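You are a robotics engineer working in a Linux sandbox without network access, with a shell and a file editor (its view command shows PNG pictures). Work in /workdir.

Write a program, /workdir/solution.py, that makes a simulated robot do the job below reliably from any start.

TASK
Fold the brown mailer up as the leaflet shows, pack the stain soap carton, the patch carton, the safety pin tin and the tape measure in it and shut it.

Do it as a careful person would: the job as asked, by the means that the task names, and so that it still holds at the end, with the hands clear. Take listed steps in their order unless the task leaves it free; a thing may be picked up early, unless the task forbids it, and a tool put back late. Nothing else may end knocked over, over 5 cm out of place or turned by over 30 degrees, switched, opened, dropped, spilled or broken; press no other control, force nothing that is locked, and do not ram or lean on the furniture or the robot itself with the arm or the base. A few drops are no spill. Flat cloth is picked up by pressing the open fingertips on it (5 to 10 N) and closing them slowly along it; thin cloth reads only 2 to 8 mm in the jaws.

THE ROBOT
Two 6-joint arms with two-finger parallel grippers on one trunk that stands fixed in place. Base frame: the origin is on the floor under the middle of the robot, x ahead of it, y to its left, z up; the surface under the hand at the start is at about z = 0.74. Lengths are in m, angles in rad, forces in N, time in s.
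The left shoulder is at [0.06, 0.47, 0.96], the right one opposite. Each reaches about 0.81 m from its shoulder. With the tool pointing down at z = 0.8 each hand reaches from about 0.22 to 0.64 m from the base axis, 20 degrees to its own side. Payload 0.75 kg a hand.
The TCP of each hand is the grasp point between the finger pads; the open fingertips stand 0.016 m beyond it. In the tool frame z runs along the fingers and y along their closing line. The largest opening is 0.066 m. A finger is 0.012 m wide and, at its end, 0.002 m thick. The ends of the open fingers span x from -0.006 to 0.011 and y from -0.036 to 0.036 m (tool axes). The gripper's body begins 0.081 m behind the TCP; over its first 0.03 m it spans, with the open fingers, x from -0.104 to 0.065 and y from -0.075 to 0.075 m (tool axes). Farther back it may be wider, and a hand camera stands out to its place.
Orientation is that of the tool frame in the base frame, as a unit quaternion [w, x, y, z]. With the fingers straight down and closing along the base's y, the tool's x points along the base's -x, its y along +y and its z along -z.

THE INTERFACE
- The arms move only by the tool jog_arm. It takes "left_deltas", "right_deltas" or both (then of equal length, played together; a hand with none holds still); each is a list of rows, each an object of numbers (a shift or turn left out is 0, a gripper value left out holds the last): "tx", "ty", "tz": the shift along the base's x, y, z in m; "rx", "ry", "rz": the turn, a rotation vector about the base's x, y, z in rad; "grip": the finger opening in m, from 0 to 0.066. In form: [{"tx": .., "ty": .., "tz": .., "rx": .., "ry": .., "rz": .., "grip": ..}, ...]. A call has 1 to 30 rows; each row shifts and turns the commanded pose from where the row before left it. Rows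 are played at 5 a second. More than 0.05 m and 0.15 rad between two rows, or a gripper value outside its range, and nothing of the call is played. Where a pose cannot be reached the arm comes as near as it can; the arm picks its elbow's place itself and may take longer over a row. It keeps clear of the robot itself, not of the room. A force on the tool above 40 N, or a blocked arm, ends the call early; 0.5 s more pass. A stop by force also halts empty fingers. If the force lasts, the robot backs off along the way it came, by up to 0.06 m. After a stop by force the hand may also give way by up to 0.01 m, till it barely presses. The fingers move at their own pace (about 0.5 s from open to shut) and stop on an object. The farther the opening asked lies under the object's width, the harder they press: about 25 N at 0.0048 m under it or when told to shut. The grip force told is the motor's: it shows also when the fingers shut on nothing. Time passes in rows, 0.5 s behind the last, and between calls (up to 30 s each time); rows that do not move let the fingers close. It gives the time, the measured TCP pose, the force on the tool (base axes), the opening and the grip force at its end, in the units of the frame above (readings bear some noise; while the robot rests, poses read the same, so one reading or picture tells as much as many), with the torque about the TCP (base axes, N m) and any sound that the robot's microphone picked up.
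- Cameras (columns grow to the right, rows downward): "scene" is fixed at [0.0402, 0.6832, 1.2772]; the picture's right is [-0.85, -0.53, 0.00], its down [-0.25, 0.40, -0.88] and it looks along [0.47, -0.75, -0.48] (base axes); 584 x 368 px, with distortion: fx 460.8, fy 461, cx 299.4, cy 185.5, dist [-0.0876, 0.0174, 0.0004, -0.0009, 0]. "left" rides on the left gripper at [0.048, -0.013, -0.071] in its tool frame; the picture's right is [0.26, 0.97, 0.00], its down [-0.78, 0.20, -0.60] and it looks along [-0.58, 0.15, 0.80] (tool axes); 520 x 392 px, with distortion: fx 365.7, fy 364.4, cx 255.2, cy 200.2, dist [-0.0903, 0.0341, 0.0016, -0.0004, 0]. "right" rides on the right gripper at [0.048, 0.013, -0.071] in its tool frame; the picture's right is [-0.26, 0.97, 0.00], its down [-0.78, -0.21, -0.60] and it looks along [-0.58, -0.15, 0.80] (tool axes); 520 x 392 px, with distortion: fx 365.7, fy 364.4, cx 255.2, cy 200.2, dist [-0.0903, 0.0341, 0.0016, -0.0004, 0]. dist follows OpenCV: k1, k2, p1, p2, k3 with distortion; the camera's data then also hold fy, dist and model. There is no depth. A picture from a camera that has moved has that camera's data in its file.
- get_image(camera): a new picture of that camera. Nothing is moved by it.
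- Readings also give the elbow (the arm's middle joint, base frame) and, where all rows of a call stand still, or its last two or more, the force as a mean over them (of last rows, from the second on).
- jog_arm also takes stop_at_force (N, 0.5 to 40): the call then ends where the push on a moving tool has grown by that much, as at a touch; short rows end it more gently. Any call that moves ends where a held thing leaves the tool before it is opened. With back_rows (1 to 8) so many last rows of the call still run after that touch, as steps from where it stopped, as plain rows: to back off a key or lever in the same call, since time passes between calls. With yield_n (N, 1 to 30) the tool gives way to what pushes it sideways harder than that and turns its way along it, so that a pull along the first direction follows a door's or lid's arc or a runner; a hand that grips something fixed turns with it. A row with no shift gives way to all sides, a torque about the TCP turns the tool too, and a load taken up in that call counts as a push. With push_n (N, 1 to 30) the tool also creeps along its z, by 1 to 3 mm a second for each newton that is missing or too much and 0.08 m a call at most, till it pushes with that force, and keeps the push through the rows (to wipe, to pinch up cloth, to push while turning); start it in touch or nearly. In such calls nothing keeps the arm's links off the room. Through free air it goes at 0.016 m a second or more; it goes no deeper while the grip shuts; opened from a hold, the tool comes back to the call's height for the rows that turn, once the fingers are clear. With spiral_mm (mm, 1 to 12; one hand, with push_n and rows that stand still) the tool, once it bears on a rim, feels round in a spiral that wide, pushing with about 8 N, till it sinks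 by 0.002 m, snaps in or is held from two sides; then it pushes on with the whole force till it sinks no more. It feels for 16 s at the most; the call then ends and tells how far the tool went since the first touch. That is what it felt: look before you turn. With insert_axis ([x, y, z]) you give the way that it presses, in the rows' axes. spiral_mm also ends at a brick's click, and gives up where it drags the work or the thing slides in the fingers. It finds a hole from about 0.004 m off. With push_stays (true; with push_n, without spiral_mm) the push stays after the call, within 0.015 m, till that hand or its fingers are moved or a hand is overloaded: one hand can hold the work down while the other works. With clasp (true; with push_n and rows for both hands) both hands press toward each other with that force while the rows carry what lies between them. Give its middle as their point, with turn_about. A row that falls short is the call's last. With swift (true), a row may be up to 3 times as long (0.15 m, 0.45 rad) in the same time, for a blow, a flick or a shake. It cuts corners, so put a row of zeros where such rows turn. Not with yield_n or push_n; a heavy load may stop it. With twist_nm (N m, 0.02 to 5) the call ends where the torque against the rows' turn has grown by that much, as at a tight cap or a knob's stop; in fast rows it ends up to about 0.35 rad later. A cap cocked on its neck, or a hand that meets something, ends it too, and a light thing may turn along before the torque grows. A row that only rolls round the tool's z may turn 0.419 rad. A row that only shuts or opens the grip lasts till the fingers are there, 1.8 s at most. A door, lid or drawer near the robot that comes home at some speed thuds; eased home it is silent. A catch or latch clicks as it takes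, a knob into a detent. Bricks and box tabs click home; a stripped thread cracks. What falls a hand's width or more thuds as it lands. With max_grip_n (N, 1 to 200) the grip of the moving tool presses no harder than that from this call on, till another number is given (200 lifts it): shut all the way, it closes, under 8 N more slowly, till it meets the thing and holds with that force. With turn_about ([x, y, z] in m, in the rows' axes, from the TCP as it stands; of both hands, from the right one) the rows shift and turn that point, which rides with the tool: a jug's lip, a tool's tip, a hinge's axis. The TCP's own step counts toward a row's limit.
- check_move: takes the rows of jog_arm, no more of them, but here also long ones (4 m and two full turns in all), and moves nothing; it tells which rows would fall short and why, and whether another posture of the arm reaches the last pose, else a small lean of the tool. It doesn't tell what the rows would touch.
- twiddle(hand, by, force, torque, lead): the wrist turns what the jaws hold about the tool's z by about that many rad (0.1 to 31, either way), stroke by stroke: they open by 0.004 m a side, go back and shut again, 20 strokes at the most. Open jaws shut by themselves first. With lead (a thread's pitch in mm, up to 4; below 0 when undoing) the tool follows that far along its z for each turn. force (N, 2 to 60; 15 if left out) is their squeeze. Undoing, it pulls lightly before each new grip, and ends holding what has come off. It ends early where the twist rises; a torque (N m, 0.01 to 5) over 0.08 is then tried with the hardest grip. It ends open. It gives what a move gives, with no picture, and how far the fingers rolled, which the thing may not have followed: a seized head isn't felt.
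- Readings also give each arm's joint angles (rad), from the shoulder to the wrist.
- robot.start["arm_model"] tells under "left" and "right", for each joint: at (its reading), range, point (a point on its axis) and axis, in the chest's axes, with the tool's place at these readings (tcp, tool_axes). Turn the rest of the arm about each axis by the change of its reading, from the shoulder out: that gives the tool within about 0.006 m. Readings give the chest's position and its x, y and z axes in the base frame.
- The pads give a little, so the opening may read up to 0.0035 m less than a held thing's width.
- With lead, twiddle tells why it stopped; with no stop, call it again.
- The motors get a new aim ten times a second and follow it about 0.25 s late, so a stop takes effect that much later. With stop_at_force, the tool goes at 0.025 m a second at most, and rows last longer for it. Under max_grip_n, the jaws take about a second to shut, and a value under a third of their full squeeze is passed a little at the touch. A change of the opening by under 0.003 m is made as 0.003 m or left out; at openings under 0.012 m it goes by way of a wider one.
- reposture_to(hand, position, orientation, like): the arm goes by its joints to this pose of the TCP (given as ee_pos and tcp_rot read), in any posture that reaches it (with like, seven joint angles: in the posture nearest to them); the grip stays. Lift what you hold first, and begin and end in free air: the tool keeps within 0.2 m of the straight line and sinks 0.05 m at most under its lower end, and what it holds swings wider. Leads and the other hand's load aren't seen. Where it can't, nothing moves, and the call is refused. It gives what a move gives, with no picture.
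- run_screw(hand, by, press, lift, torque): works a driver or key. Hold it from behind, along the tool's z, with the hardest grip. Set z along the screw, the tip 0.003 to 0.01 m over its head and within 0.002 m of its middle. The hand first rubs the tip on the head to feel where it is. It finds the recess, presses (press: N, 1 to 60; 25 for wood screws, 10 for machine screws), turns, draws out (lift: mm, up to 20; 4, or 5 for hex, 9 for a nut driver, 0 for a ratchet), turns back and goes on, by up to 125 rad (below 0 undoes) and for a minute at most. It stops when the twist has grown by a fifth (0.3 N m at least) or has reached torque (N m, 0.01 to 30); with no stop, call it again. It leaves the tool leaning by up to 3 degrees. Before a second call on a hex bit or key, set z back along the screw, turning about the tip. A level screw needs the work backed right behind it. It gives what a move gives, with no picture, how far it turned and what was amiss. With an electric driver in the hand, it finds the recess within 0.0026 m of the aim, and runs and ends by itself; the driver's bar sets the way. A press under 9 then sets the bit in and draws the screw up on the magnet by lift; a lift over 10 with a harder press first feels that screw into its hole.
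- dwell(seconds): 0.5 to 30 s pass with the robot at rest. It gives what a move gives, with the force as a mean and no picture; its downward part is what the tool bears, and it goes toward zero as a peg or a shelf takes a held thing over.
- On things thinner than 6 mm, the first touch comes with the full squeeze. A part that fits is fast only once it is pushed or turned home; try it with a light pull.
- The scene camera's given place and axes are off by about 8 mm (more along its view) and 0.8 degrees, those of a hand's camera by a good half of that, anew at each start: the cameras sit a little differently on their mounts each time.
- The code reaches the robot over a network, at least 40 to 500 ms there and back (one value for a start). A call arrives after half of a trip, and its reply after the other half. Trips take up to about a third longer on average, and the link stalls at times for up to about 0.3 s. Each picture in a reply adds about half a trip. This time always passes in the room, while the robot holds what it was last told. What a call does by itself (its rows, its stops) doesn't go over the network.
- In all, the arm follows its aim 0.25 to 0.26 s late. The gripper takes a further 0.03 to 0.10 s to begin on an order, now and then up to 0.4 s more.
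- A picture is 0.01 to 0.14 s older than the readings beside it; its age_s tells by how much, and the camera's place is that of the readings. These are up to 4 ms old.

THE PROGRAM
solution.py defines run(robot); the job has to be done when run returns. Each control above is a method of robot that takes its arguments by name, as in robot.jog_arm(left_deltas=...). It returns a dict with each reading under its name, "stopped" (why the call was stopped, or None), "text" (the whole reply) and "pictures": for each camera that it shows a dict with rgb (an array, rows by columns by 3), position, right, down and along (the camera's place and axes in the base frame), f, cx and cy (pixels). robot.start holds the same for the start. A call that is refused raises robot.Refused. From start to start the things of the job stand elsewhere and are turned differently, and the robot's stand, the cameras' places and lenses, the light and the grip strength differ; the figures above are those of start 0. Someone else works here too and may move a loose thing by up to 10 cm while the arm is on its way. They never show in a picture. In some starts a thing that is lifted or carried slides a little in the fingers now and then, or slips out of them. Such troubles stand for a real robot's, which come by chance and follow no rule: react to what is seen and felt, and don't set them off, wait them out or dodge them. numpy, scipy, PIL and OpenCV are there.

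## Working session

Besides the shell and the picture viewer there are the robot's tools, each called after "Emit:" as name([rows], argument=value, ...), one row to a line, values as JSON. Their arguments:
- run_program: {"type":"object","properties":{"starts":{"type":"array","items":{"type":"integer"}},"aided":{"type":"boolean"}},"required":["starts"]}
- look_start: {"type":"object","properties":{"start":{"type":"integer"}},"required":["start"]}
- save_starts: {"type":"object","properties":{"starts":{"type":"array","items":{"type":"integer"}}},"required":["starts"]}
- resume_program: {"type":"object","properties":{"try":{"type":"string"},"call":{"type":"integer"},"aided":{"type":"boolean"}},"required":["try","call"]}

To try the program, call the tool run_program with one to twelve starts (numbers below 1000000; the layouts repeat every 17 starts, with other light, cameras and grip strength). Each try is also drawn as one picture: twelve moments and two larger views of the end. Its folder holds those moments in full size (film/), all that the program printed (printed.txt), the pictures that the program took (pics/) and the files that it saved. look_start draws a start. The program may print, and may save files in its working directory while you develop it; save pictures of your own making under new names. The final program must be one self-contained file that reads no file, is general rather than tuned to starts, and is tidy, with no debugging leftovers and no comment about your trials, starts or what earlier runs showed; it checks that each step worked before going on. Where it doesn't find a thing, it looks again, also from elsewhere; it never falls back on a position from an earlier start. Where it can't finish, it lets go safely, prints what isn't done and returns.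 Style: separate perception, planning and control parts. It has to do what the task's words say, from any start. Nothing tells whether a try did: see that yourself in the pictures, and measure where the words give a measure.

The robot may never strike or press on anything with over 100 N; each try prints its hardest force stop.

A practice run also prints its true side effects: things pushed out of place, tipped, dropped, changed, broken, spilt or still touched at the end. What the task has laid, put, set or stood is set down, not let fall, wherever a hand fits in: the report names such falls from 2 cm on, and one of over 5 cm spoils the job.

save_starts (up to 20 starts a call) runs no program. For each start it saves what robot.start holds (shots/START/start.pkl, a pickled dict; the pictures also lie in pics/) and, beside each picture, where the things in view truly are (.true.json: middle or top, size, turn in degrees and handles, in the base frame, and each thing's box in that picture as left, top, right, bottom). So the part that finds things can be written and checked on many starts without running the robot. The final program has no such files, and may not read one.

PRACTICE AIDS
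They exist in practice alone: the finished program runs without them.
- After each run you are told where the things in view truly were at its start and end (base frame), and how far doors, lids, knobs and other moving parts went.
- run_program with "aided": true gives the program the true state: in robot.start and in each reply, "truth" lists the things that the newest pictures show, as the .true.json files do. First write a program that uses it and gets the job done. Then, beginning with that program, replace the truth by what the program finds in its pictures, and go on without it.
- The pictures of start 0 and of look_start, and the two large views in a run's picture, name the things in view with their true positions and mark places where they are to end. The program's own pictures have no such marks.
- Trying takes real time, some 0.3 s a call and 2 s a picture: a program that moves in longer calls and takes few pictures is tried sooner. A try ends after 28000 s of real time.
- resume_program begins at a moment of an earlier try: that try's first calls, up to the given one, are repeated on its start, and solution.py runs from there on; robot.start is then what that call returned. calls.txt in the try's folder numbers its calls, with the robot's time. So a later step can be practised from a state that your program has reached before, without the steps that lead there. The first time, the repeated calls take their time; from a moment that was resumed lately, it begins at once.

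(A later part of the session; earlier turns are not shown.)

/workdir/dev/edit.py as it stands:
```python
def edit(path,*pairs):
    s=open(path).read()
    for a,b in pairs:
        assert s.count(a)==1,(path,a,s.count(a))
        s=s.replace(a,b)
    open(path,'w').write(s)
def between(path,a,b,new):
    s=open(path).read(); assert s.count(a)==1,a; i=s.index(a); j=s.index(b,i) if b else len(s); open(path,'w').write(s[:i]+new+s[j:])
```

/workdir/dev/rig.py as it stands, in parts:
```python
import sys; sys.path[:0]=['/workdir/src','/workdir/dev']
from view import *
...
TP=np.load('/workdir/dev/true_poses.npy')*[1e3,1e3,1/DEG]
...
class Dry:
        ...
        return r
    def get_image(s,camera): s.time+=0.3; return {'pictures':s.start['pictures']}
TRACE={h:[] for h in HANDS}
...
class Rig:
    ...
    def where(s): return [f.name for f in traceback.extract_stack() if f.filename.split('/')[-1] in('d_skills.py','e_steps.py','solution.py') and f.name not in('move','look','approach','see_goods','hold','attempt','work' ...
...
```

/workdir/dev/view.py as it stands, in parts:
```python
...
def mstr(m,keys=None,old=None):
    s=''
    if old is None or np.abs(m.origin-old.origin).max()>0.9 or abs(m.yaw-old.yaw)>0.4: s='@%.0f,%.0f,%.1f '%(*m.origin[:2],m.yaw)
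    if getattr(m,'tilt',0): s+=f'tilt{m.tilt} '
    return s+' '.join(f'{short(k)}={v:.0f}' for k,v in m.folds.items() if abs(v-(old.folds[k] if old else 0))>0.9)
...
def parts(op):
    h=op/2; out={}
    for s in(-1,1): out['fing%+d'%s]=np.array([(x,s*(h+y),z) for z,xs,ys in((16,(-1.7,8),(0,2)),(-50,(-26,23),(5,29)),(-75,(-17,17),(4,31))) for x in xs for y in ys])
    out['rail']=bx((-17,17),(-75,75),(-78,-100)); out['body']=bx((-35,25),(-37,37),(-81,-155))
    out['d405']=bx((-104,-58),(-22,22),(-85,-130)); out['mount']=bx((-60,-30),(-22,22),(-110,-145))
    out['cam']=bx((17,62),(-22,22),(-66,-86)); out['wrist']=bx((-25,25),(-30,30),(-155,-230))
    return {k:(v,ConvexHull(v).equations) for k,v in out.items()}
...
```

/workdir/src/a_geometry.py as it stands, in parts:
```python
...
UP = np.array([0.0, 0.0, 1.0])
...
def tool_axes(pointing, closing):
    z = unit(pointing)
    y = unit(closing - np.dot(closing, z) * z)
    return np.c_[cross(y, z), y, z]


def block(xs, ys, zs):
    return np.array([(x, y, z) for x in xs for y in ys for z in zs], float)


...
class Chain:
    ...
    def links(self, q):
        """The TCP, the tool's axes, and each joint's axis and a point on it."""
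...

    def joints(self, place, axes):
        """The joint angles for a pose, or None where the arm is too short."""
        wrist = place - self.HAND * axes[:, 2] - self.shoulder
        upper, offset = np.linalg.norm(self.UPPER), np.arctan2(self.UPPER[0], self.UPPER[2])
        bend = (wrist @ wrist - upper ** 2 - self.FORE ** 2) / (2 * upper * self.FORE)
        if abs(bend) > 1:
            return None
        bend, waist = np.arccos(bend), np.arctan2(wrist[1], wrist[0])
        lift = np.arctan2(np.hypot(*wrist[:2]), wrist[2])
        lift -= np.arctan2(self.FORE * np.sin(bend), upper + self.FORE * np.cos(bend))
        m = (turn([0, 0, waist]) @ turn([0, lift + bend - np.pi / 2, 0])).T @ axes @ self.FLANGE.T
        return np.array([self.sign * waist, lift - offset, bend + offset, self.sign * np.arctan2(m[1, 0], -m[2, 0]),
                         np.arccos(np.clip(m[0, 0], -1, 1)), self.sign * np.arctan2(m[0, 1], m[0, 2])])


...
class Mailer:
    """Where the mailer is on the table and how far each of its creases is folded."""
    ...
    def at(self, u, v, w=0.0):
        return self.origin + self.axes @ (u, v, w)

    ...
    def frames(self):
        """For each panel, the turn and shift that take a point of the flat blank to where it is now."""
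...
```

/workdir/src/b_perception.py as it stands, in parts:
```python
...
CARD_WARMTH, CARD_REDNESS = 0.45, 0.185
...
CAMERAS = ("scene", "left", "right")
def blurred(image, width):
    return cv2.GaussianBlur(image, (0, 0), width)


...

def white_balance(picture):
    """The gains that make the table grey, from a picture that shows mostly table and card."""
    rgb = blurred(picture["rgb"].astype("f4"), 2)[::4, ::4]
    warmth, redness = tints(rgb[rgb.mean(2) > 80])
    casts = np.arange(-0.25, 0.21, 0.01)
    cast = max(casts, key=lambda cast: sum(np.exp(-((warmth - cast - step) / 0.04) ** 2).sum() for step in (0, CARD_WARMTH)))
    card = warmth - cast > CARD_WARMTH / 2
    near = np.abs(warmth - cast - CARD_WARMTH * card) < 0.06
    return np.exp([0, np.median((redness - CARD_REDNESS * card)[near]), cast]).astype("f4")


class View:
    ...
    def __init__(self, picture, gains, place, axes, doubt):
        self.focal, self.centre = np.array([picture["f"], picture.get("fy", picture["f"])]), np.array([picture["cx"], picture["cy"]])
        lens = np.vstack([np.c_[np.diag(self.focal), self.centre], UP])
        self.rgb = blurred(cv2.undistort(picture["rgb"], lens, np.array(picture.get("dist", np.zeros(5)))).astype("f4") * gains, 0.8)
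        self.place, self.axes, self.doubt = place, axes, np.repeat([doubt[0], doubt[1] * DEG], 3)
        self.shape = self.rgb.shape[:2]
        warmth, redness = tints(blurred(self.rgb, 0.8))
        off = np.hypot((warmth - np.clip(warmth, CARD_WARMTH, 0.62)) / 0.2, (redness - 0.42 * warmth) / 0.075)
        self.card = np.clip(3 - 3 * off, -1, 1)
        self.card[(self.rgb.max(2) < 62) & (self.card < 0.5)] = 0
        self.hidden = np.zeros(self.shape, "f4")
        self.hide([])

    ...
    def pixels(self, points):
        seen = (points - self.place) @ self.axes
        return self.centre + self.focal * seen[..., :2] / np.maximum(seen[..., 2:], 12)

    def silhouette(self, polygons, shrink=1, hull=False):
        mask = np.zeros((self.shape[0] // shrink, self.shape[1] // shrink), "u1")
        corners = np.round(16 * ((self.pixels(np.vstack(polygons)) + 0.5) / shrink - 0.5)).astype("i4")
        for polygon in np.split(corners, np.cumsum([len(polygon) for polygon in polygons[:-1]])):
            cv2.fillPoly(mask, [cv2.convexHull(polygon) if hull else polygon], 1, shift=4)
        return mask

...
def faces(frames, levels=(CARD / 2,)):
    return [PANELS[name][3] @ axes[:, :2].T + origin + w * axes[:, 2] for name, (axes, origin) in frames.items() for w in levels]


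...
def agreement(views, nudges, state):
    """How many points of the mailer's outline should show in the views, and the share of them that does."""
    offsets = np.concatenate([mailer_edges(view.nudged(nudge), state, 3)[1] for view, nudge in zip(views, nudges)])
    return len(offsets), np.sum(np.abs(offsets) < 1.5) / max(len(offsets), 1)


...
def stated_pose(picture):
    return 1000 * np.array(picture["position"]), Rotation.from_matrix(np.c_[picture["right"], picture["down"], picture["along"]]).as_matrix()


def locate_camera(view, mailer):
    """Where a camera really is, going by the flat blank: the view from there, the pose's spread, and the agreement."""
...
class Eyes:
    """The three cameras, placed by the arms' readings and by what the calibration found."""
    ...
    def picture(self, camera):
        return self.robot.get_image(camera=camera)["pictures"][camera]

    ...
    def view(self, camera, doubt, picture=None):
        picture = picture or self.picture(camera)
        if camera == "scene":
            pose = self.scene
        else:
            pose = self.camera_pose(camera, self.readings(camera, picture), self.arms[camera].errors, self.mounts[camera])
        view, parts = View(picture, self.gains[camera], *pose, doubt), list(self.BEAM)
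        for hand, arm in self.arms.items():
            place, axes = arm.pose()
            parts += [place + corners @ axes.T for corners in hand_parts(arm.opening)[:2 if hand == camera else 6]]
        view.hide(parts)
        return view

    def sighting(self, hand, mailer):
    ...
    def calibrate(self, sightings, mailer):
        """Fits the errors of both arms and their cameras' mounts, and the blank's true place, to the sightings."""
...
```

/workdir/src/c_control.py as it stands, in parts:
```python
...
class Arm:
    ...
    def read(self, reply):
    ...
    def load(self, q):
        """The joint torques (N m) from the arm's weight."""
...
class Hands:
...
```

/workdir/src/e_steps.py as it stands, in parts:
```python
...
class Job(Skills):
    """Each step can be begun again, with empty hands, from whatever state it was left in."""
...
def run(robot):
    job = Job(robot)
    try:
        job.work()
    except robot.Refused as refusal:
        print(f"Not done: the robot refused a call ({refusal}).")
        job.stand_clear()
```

View /tmp/m.png

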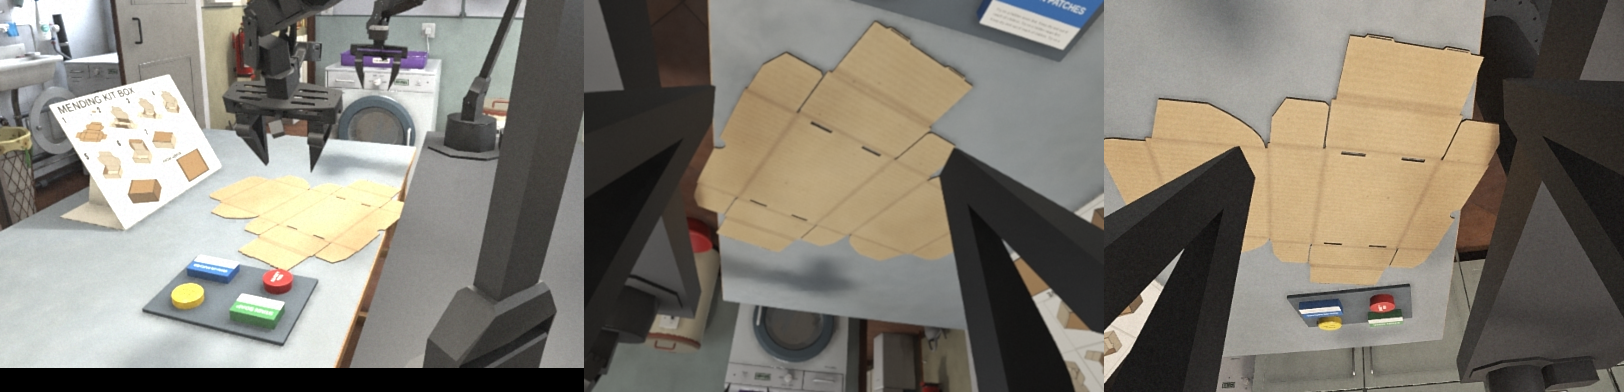

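```bash
cd /workdir && cat runs/084_start110/pics/048_scene.json | tr -d ' \n' | cut -c1-500; echo; cat > dev/replay.py <<'E'
import sys; sys.path[:0]=['/workdir/src','/workdir/dev']
from rig import *
from e_steps import *
import os
def read_pic(f):
    j=json.load(open(f[:-4]+'.json')); return dict(j,rgb=cv2.imread(f)[...,::-1].copy())
class Replay(Dry):
    def __init__(s,folder,n):
        Dry.__init__(s,n%17); F=sorted(glob.glob(folder+'/pics/*.png')); s.start=dict(s.start,pictures={f.split('_')[-1][:-4]:read_pic(f) for f in F[:3]}); s.files=F[3:]
    def get_image(s,camera):
        f=s.files.pop(0); assert camera in os.path.basename(f),(f,camera); s.last=f; return {'pictures':{camera:read_pic(f)}}
def replayed(run):
    r,n=run.split('.'); robot=Replay(f'/workdir/runs/{int(r):03d}_start{n}',int(n)); job=Job(robot); robot.job=job; job.rig=type('R',(),{'where':lambda s:''})(); return robot,job
E
cat > /tmp/t.py <<'E'
import sys; sys.path[:0]=['/workdir/src','/workdir/dev']
from replay import *
robot,job=replayed('84.110'); track=d_skills.track_mailer
print({k:v.round(2) for k,v in job.eyes.gains.items()})
def tracked(views,prior,doubts,*more):
    r=track(views,prior,doubts,*more); print('prior',mstr(prior),'->',mstr(r[0]),r[2],[agreement([v],[np.zeros(6)],prior.state) for v in views])
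    cv2.imwrite('/tmp/m.png',np.hstack([cv2.resize(np.uint8(127+127*v.card),(500,360)) for v in views])); v=views[0]; px=v.pixels(prior.at(0,0)).astype(int); print(v.rgb[px[1],px[0]],v.rgb[300,100],v.place-stated_pose(robot.start['pictures']['scene'])[0]); return r
d_skills.track_mailer=tracked
try: job.calibrate()
except Trouble as e: print(e)
E
python /tmp/t.py
```

```text
{"position":[0.1062,0.7454,1.2011],"right":[-0.9435,-0.3313,0.0],"down":[-0.1254,0.3571,-0.9256],"along":[0.3067,-0.8733,-0.3785],"f":457.5,"cx":299.4,"cy":185.5,"fy":457.7,"dist":[-0.0876,0.0174,0.0004,-0.0009,0],"model":"radial","age_s":0.038}

{'left': array([1., 1., 1.], dtype=float32), 'right': array([1., 1., 1.], dtype=float32), 'scene': array([1., 1., 1.], dtype=float32)}
prior @342,-154,-18.7  -> @342,-155,-18.7  (754, np.float64(0.6326259946949602)) [(265, np.float64(0.06415094339622641)), (229, np.float64(0.9912663755458515)), (259, np.float64(0.8378378378378378))]
[141.8 137.3 135.5] [219.5 222.1 221.9] [ 8.5  6.5 -1.7]
the mailer did not stay where it was measured
```

View /tmp/m.png

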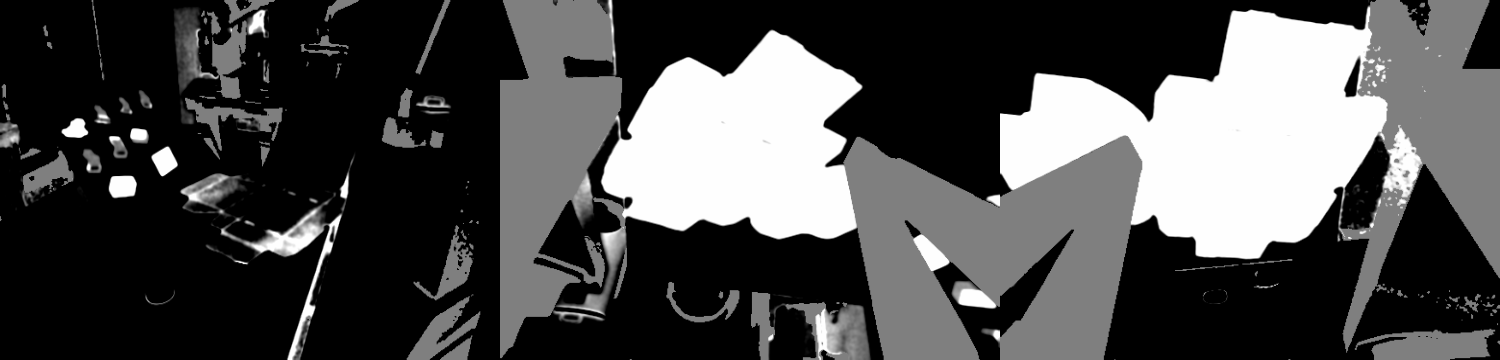

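Emit:
save_starts(starts=[110,1001,1002,1003,1004,1005,1006,1007,1008,1009,1010,1011,1012,1013,1014,1015,1016,1017,1018,1019])

```text
shots/110: start.pkl, pics/000_scene.true.json, pics/000_right.true.json, pics/000_left.true.json
shots/1001: start.pkl, pics/000_scene.true.json, pics/000_right.true.json, pics/000_left.true.json
shots/1002: start.pkl, pics/000_scene.true.json, pics/000_right.true.json, pics/000_left.true.json
shots/1003: start.pkl, pics/000_scene.true.json, pics/000_right.true.json, pics/000_left.true.json
shots/1004: start.pkl, pics/000_scene.true.json, pics/000_right.true.json, pics/000_left.true.json
shots/1005: start.pkl, pics/000_scene.true.json, pics/000_right.true.json, pics/000_left.true.json
shots/1006: start.pkl, pics/000_scene.true.json, pics/000_right.true.json, pics/000_left.true.json
shots/1007: start.pkl, pics/000_scene.true.json, pics/000_right.true.json, pics/000_left.true.json
shots/1008: start.pkl, pics/000_scene.true.json, pics/000_right.true.json, pics/000_left.true.json
shots/1009: start.pkl, pics/000_scene.true.json, pics/000_right.true.json, pics/000_left.true.json
shots/1010: start.pkl, pics/000_scene.true.json, pics/000_right.true.json, pics/000_left.true.json
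shots/1011: start.pkl, pics/000_scene.true.json, pics/000_right.true.json, pics/000_left.true.json
shots/1012: start.pkl, pics/000_scene.true.json, pics/000_right.true.json, pics/000_left.true.json
shots/1013: start.pkl, pics/000_scene.true.json, pics/000_right.true.json, pics/000_left.true.json
shots/1014: start.pkl, pics/000_scene.true.json, pics/000_right.true.json, pics/000_left.true.json
shots/1015: start.pkl, pics/000_scene.true.json, pics/000_right.true.json, pics/000_left.true.json
shots/1016: start.pkl, pics/000_scene.true.json, pics/000_right.true.json, pics/000_left.true.json
shots/1017: start.pkl, pics/000_scene.true.json, pics/000_right.true.json, pics/000_left.true.json
shots/1018: start.pkl, pics/000_scene.true.json, pics/000_right.true.json, pics/000_left.true.json
shots/1019: start.pkl, pics/000_scene.true.json, pics/000_right.true.json, pics/000_left.true.json
```

Emit:
save_starts(starts=[1020,1021,1022,1023,1024,1025,1026,1027,1028,1029,1030,1031,1032,1033,1034,1035,1036,1037,1038,1039])

```text
shots/1020: start.pkl, pics/000_scene.true.json, pics/000_right.true.json, pics/000_left.true.json
shots/1021: start.pkl, pics/000_scene.true.json, pics/000_right.true.json, pics/000_left.true.json
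shots/1022: start.pkl, pics/000_scene.true.json, pics/000_right.true.json, pics/000_left.true.json
shots/1023: start.pkl, pics/000_scene.true.json, pics/000_right.true.json, pics/000_left.true.json
shots/1024: start.pkl, pics/000_scene.true.json, pics/000_right.true.json, pics/000_left.true.json
shots/1025: start.pkl, pics/000_scene.true.json, pics/000_right.true.json, pics/000_left.true.json
shots/1026: start.pkl, pics/000_scene.true.json, pics/000_right.true.json, pics/000_left.true.json
shots/1027: start.pkl, pics/000_scene.true.json, pics/000_right.true.json, pics/000_left.true.json
shots/1028: start.pkl, pics/000_scene.true.json, pics/000_right.true.json, pics/000_left.true.json
shots/1029: start.pkl, pics/000_scene.true.json, pics/000_right.true.json, pics/000_left.true.json
shots/1030: start.pkl, pics/000_scene.true.json, pics/000_right.true.json, pics/000_left.true.json
shots/1031: start.pkl, pics/000_scene.true.json, pics/000_right.true.json, pics/000_left.true.json
shots/1032: start.pkl, pics/000_scene.true.json, pics/000_right.true.json, pics/000_left.true.json
shots/1033: start.pkl, pics/000_scene.true.json, pics/000_right.true.json, pics/000_left.true.json
shots/1034: start.pkl, pics/000_scene.true.json, pics/000_right.true.json, pics/000_left.true.json
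shots/1035: start.pkl, pics/000_scene.true.json, pics/000_right.true.json, pics/000_left.true.json
shots/1036: start.pkl, pics/000_scene.true.json, pics/000_right.true.json, pics/000_left.true.json
shots/1037: start.pkl, pics/000_scene.true.json, pics/000_right.true.json, pics/000_left.true.json
shots/1038: start.pkl, pics/000_scene.true.json, pics/000_right.true.json, pics/000_left.true.json
shots/1039: start.pkl, pics/000_scene.true.json, pics/000_right.true.json, pics/000_left.true.json
```

Emit:
save_starts(starts=[1040,1041,1042,1043,1044,1045,1046,1047,1048,1049,1050,1051,1052,1053,1054,1055,1056,1057,1058,1059])

```text
shots/1040: start.pkl, pics/000_scene.true.json, pics/000_right.true.json, pics/000_left.true.json
shots/1041: start.pkl, pics/000_scene.true.json, pics/000_right.true.json, pics/000_left.true.json
shots/1042: start.pkl, pics/000_scene.true.json, pics/000_right.true.json, pics/000_left.true.json
shots/1043: start.pkl, pics/000_scene.true.json, pics/000_right.true.json, pics/000_left.true.json
shots/1044: start.pkl, pics/000_scene.true.json, pics/000_right.true.json, pics/000_left.true.json
shots/1045: start.pkl, pics/000_scene.true.json, pics/000_right.true.json, pics/000_left.true.json
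shots/1046: start.pkl, pics/000_scene.true.json, pics/000_right.true.json, pics/000_left.true.json
shots/1047: start.pkl, pics/000_scene.true.json, pics/000_right.true.json, pics/000_left.true.json
shots/1048: start.pkl, pics/000_scene.true.json, pics/000_right.true.json, pics/000_left.true.json
shots/1049: start.pkl, pics/000_scene.true.json, pics/000_right.true.json, pics/000_left.true.json
shots/1050: start.pkl, pics/000_scene.true.json, pics/000_right.true.json, pics/000_left.true.json
shots/1051: start.pkl, pics/000_scene.true.json, pics/000_right.true.json, pics/000_left.true.json
shots/1052: start.pkl, pics/000_scene.true.json, pics/000_right.true.json, pics/000_left.true.json
shots/1053: start.pkl, pics/000_scene.true.json, pics/000_right.true.json, pics/000_left.true.json
shots/1054: start.pkl, pics/000_scene.true.json, pics/000_right.true.json, pics/000_left.true.json
shots/1055: start.pkl, pics/000_scene.true.json, pics/000_right.true.json, pics/000_left.true.json
shots/1056: start.pkl, pics/000_scene.true.json, pics/000_right.true.json, pics/000_left.true.json
shots/1057: start.pkl, pics/000_scene.true.json, pics/000_right.true.json, pics/000_left.true.json
shots/1058: start.pkl, pics/000_scene.true.json, pics/000_right.true.json, pics/000_left.true.json
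shots/1059: start.pkl, pics/000_scene.true.json, pics/000_right.true.json, pics/000_left.true.json
```

```bash
cd /workdir && cat > dev/t_expo.py <<'E'
import sys; sys.path[:0]=['/workdir/src','/workdir/dev']
from rig import *
import os
rows=[]
for n in sorted(map(int,os.listdir('shots'))):
    st=pickle.load(open(f'shots/{n}/start.pkl','rb')); m=Mailer(*TP[n%17]); H=Hands(type('R',(),{'start':st})()); E=Eyes(type('R',(),{'start':st})(),H.arms)
    for c in CAMERAS:
        p=st['pictures'][c]; v=E.view(c,(10,1) if c=='scene' else (15,4),p); w,sp,(cnt,sh)=locate_camera(v,m)
        mask=cv2.erode(w.silhouette(faces(m.frames())),np.ones((9,9),'u1'))*(w.hidden==0)>0
        if mask.sum()<1500: continue
        raw=cv2.undistort(p['rgb'],np.vstack([np.c_[np.diag(v.focal),v.centre],UP]),np.array(p['dist']))
        rows.append((n,c,np.percentile(raw[mask],80,axis=0).astype(int),(v.card[mask]>0).mean(),cnt,sh,E.gains[c]))
print(len(rows))
for c in CAMERAS: print(c,np.percentile([r[2][0] for r in rows if r[1]==c],[0,5,25,50,75,95,100]))
for r in rows:
    if r[2][0]>240 or r[2][0]<115 or r[3]<0.93 or r[5]<0.75: print(*r[:3],'card %.2f n%d share %.2f'%r[3:6],np.log(r[6][1:]).round(2).tolist().__repr__()[:0],'%.2f %.2f'%tuple(np.log(r[6][1:])))
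E
python dev/t_expo.py
```

```text
193
scene [151.  160.  171.  179.  187.  207.2 255. ]
left [140. 144. 163. 174. 185. 204. 222.]
right [142.  152.4 172.  180.  190.5 203.3 243. ]
4 left [204 168 119] card 0.80 n20 share 0.85  0.04 0.11
14 left [140 115  85] card 0.84 n23 share 1.00  0.03 0.09
15 scene [176 138  96] card 0.73 n184 share 0.86  0.05 0.13
110 scene [255 245 189] card 0.65 n271 share 0.46  -0.02 -0.01
1005 scene [195 162 109] card 0.80 n210 share 0.71  0.06 0.20
1007 left [180 152 112] card 0.78 n15 share 1.00  0.00 0.03
1008 left [222 188 135] card 0.92 n33 share 0.85  0.04 0.11
1014 left [189 155 110] card 0.93 n49 share 0.92  0.03 0.10
1017 left [169 132  96] card 0.86 n24 share 1.00  0.04 0.09
1023 scene [170 136  98] card 0.84 n158 share 0.72  0.02 0.06
1034 left [154 127  92] card 0.55 n16 share 0.88  0.02 0.10
1047 right [243 208 148] card 1.00 n153 share 0.97  0.00 0.06
1049 left [174 149 110] card 0.93 n24 share 0.71  -0.00 0.05
```

```bash
cd /workdir && cat > /tmp/e.py <<'E'
import sys; sys.path.insert(0,'/workdir/dev')
from edit import *
edit('src/b_perception.py',
('''def white_balance(picture):''','''def unclipped(rgb):
    """Where a warm colour is overexposed, its red is told from its green and blue, as it would be on card."""
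    red, green, blue = np.moveaxis(rgb.astype("f4"), 2, 0)
    guess = green * np.clip(green / (blue + 1), 1, 1.33) ** (CARD_REDNESS / (CARD_WARMTH - CARD_REDNESS))
    return np.dstack([np.where(red > 246, np.maximum(red, guess), red), green, blue])


def white_balance(picture):'''),
('''rgb = blurred(picture["rgb"].astype("f4"), 2)''','''rgb = blurred(unclipped(picture["rgb"]), 2)'''),
('''cv2.undistort(picture["rgb"], lens, np.array(picture.get("dist", np.zeros(5)))).astype("f4") * gains''','''cv2.undistort(unclipped(picture["rgb"]), lens, np.array(picture.get("dist", np.zeros(5)))) * gains'''))
E
grep -q "def unclipped" src/b_perception.py || python /tmp/e.py; python dev/t_expo.py | grep "scene\|right"; python /tmp/t.py; cat > /tmp/t2.py <<'E'
import sys; sys.path[:0]=['/workdir/src','/workdir/dev']
from rig import *
T=[]
for n in (110,1005,1023):
    st=pickle.load(open(f'shots/{n}/start.pkl','rb')); m=Mailer(*TP[n%17]); H=Hands(type('R',(),{'start':st})()); E=Eyes(type('R',(),{'start':st})(),H.arms)
    v=E.view('scene',(10,1),st['pictures']['scene']); T.append(np.vstack([cv2.resize(x,(460,290)) for x in (np.clip(v.rgb,0,255).astype('u1')[...,::-1],np.dstack([np.uint8(127+127*v.card)]*3))]))
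cv2.imwrite('/tmp/m.png',np.hstack(T))
E
python /tmp/t2.py
```

```text
scene [151.  160.  171.  179.  186.  207.2 255. ]
right [142.  152.4 172.  180.  190.5 203.3 243. ]
15 scene [176 138  96] card 0.73 n184 share 0.86  0.05 0.13
110 scene [255 245 189] card 1.00 n284 share 0.92  -0.02 -0.01
1005 scene [196 162 109] card 0.80 n209 share 0.70  0.06 0.20
1023 scene [170 136  98] card 0.84 n158 share 0.72  0.02 0.06
1047 right [243 207 147] card 1.00 n153 share 0.95  0.00 0.07
{'left': array([1., 1., 1.], dtype=float32), 'right': array([1., 1., 1.], dtype=float32), 'scene': array([1., 1., 1.], dtype=float32)}
prior @342,-155,-18.7  -> @342,-155,-18.7  (748, np.float64(0.9478609625668449)) [(266, np.float64(0.9736842105263158)), (226, np.float64(0.9867256637168141)), (258, np.float64(0.813953488372093))]
[287.7 249.4 207.9] [219.4 223.1 222.1] [-3.7  3.7 -3.9]
```

View /tmp/m.png

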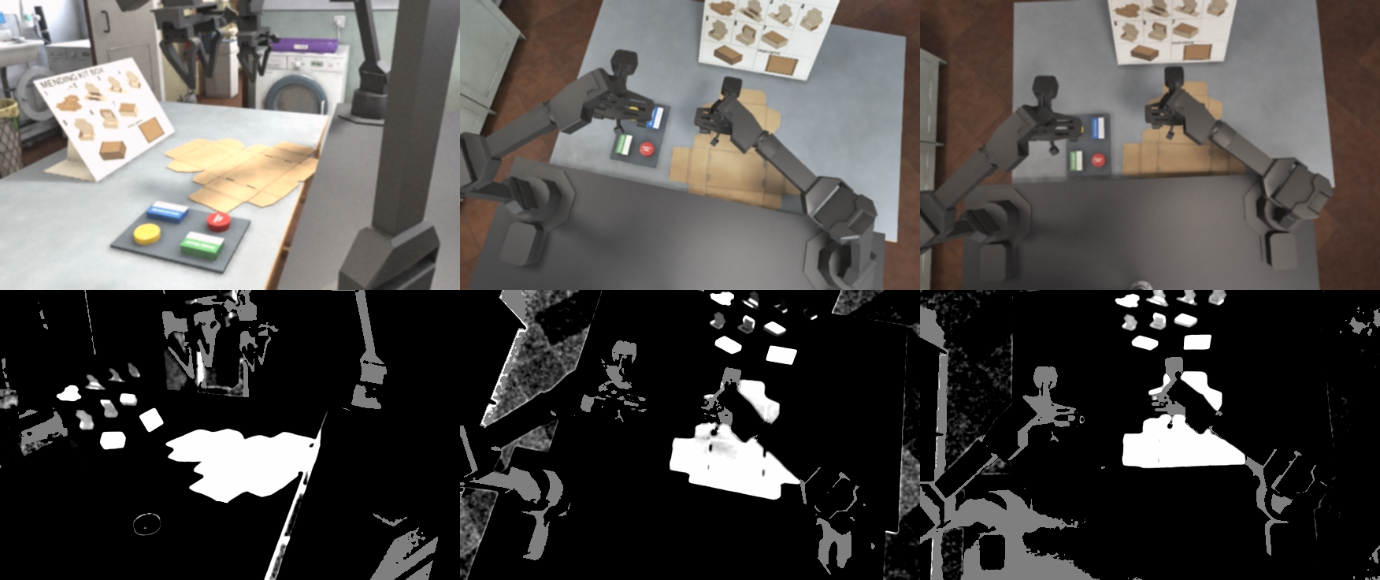

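```bash
cd /workdir && ls dev/*.py | xargs -n1 basename | tr '\n' ' '; python - <<'E'
import glob,json,re,numpy as np,pickle,os
for d in sorted(glob.glob('/workdir/runs/07[239]_*')+glob.glob('/workdir/runs/08[14]_*')):
    f=d+'/pics/000_scene.json'
    if not os.path.exists(f): continue
    p=json.load(open(f))['position']; s=''
    if os.path.exists(d+'/trace.txt'):
        sh=[float(x) for x in re.findall(r'\[\d+ (\S+)\]',open(d+'/trace.txt').read())]; s='share p5/p50 %.2f %.2f'%tuple(np.percentile(sh,[5,50]))
    print(d[-11:],np.round(p,2),s)
P=np.array([pickle.load(open(f,'rb'))['pictures']['scene']['position'] for f in glob.glob('/workdir/shots/*/start.pkl')])
print(len(P),'overhead',(np.abs(P[:,1])<0.4).sum(),'left',(P[:,1]>0.4).sum(),'right',(P[:,1]<-0.4).sum(),'front',(P[:,0]>0.6).sum())
E
```

```text
beam.py blank.py bundle.py bundle_081.py bundle_084.py calfit.py calfit2.py calfit3.py ctl.py design.py dry.py dryall.py edit.py ex.py fing.py geo.py give.py grip.py ident.py ident2.py kin.py latch.py lib.py make.py margins.py mont.py pics.py proj0.py rect.py rect2.py replay.py rig.py s_pack.py stub.py sweep.py t_cal.py t_expo.py t_goods.py t_wide.py tips.py tipz.py tr.py view.py 072_start11 [ 0.17 -0.88  1.25] share p5/p50 0.91 0.96
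072_start13 [0.11 0.9  1.18] share p5/p50 0.84 0.94
/072_start2 [0.14 0.85 1.2 ] share p5/p50 0.90 0.96
/072_start5 [ 0.15 -0.95  1.12] share p5/p50 0.78 0.96
/072_start6 [ 0.13 -0.95  1.12] share p5/p50 0.89 0.96
/072_start9 [0.25 0.82 1.17] share p5/p50 0.87 0.96
073_start17 [-0.25 -0.46  1.25] share p5/p50 0.83 0.89
073_start20 [0.16 0.82 1.21] share p5/p50 0.87 0.94
073_start24 [0.31 0.74 1.24] share p5/p50 0.85 0.95
073_start25 [ 0.15 -0.82  1.25] share p5/p50 0.87 0.96
073_start27 [0.2  0.67 1.25] share p5/p50 0.89 0.96
073_start30 [0.25 0.94 1.17] share p5/p50 0.86 0.95
073_start31 [0.15 0.75 1.2 ] share p5/p50 0.83 0.95
073_start33 [0.29 0.72 1.26] share p5/p50 0.84 0.95
079_start18 [0.28 1.12 1.44] share p5/p50 0.79 0.94
079_start44 [0.16 0.71 1.11] share p5/p50 0.89 0.94
081_start49 [ 0.17 -0.89  1.13] share p5/p50 0.89 0.96
081_start51 [0.41 0.8  1.24] share p5/p50 0.65 0.95
081_start55 [ 0.13 -0.91  1.27] share p5/p50 0.84 0.96
081_start63 [ 0.21 -0.87  1.29] share p5/p50 0.88 0.95
84_start110 [0.11 0.75 1.2 ] 
84_start111 [0.12 0.76 1.27] 
84_start112 [0.11 0.68 1.16] 
84_start113 [ 0.24 -0.92  1.18] 
84_start114 [ 0.27 -1.27  1.2 ] 
84_start115 [0.13 0.89 1.28] 
77 overhead 6 left 36 right 35 front 0
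```

```bash
cd /workdir && cat > /tmp/e.py <<'E'
import sys; sys.path.insert(0,'/workdir/dev')
from edit import *
edit('src/a_geometry.py',
('''    def joints(self, place, axes):''','''    def forearm(self, q):
        """The corners of a hull round the forearm and the wrist."""
        _, _, axes, points = self.links(q)
        cube = block(*[(-1, 1)] * 3) @ tool_axes(axes[3], axes[2]).T
        return np.vstack([points[2] + 22 * cube, points[3] + 30 * cube])

    def joints(self, place, axes):'''))
edit('src/b_perception.py',
('''[:2 if hand == camera else 6]]
''','''[:2 if hand == camera else 6]]
            if camera == "scene":
                parts.append(arm.chain.forearm(arm.q))
'''))
E
python /tmp/e.py; python dev/t_expo.py | grep "scene"; sed -i 's/np.uint8(127+127\*v.card)/np.uint8((127+127*v.card)*(1-v.hidden)+60*v.hidden)/' /tmp/t2.py; python /tmp/t2.py; python dev/stub.py
```

```text
scene [151.  160.  171.  179.  186.  207.2 255. ]
15 scene [176 139  96] card 0.93 n126 share 0.98  0.05 0.13
110 scene [255 245 189] card 1.00 n284 share 0.92  -0.02 -0.01
```

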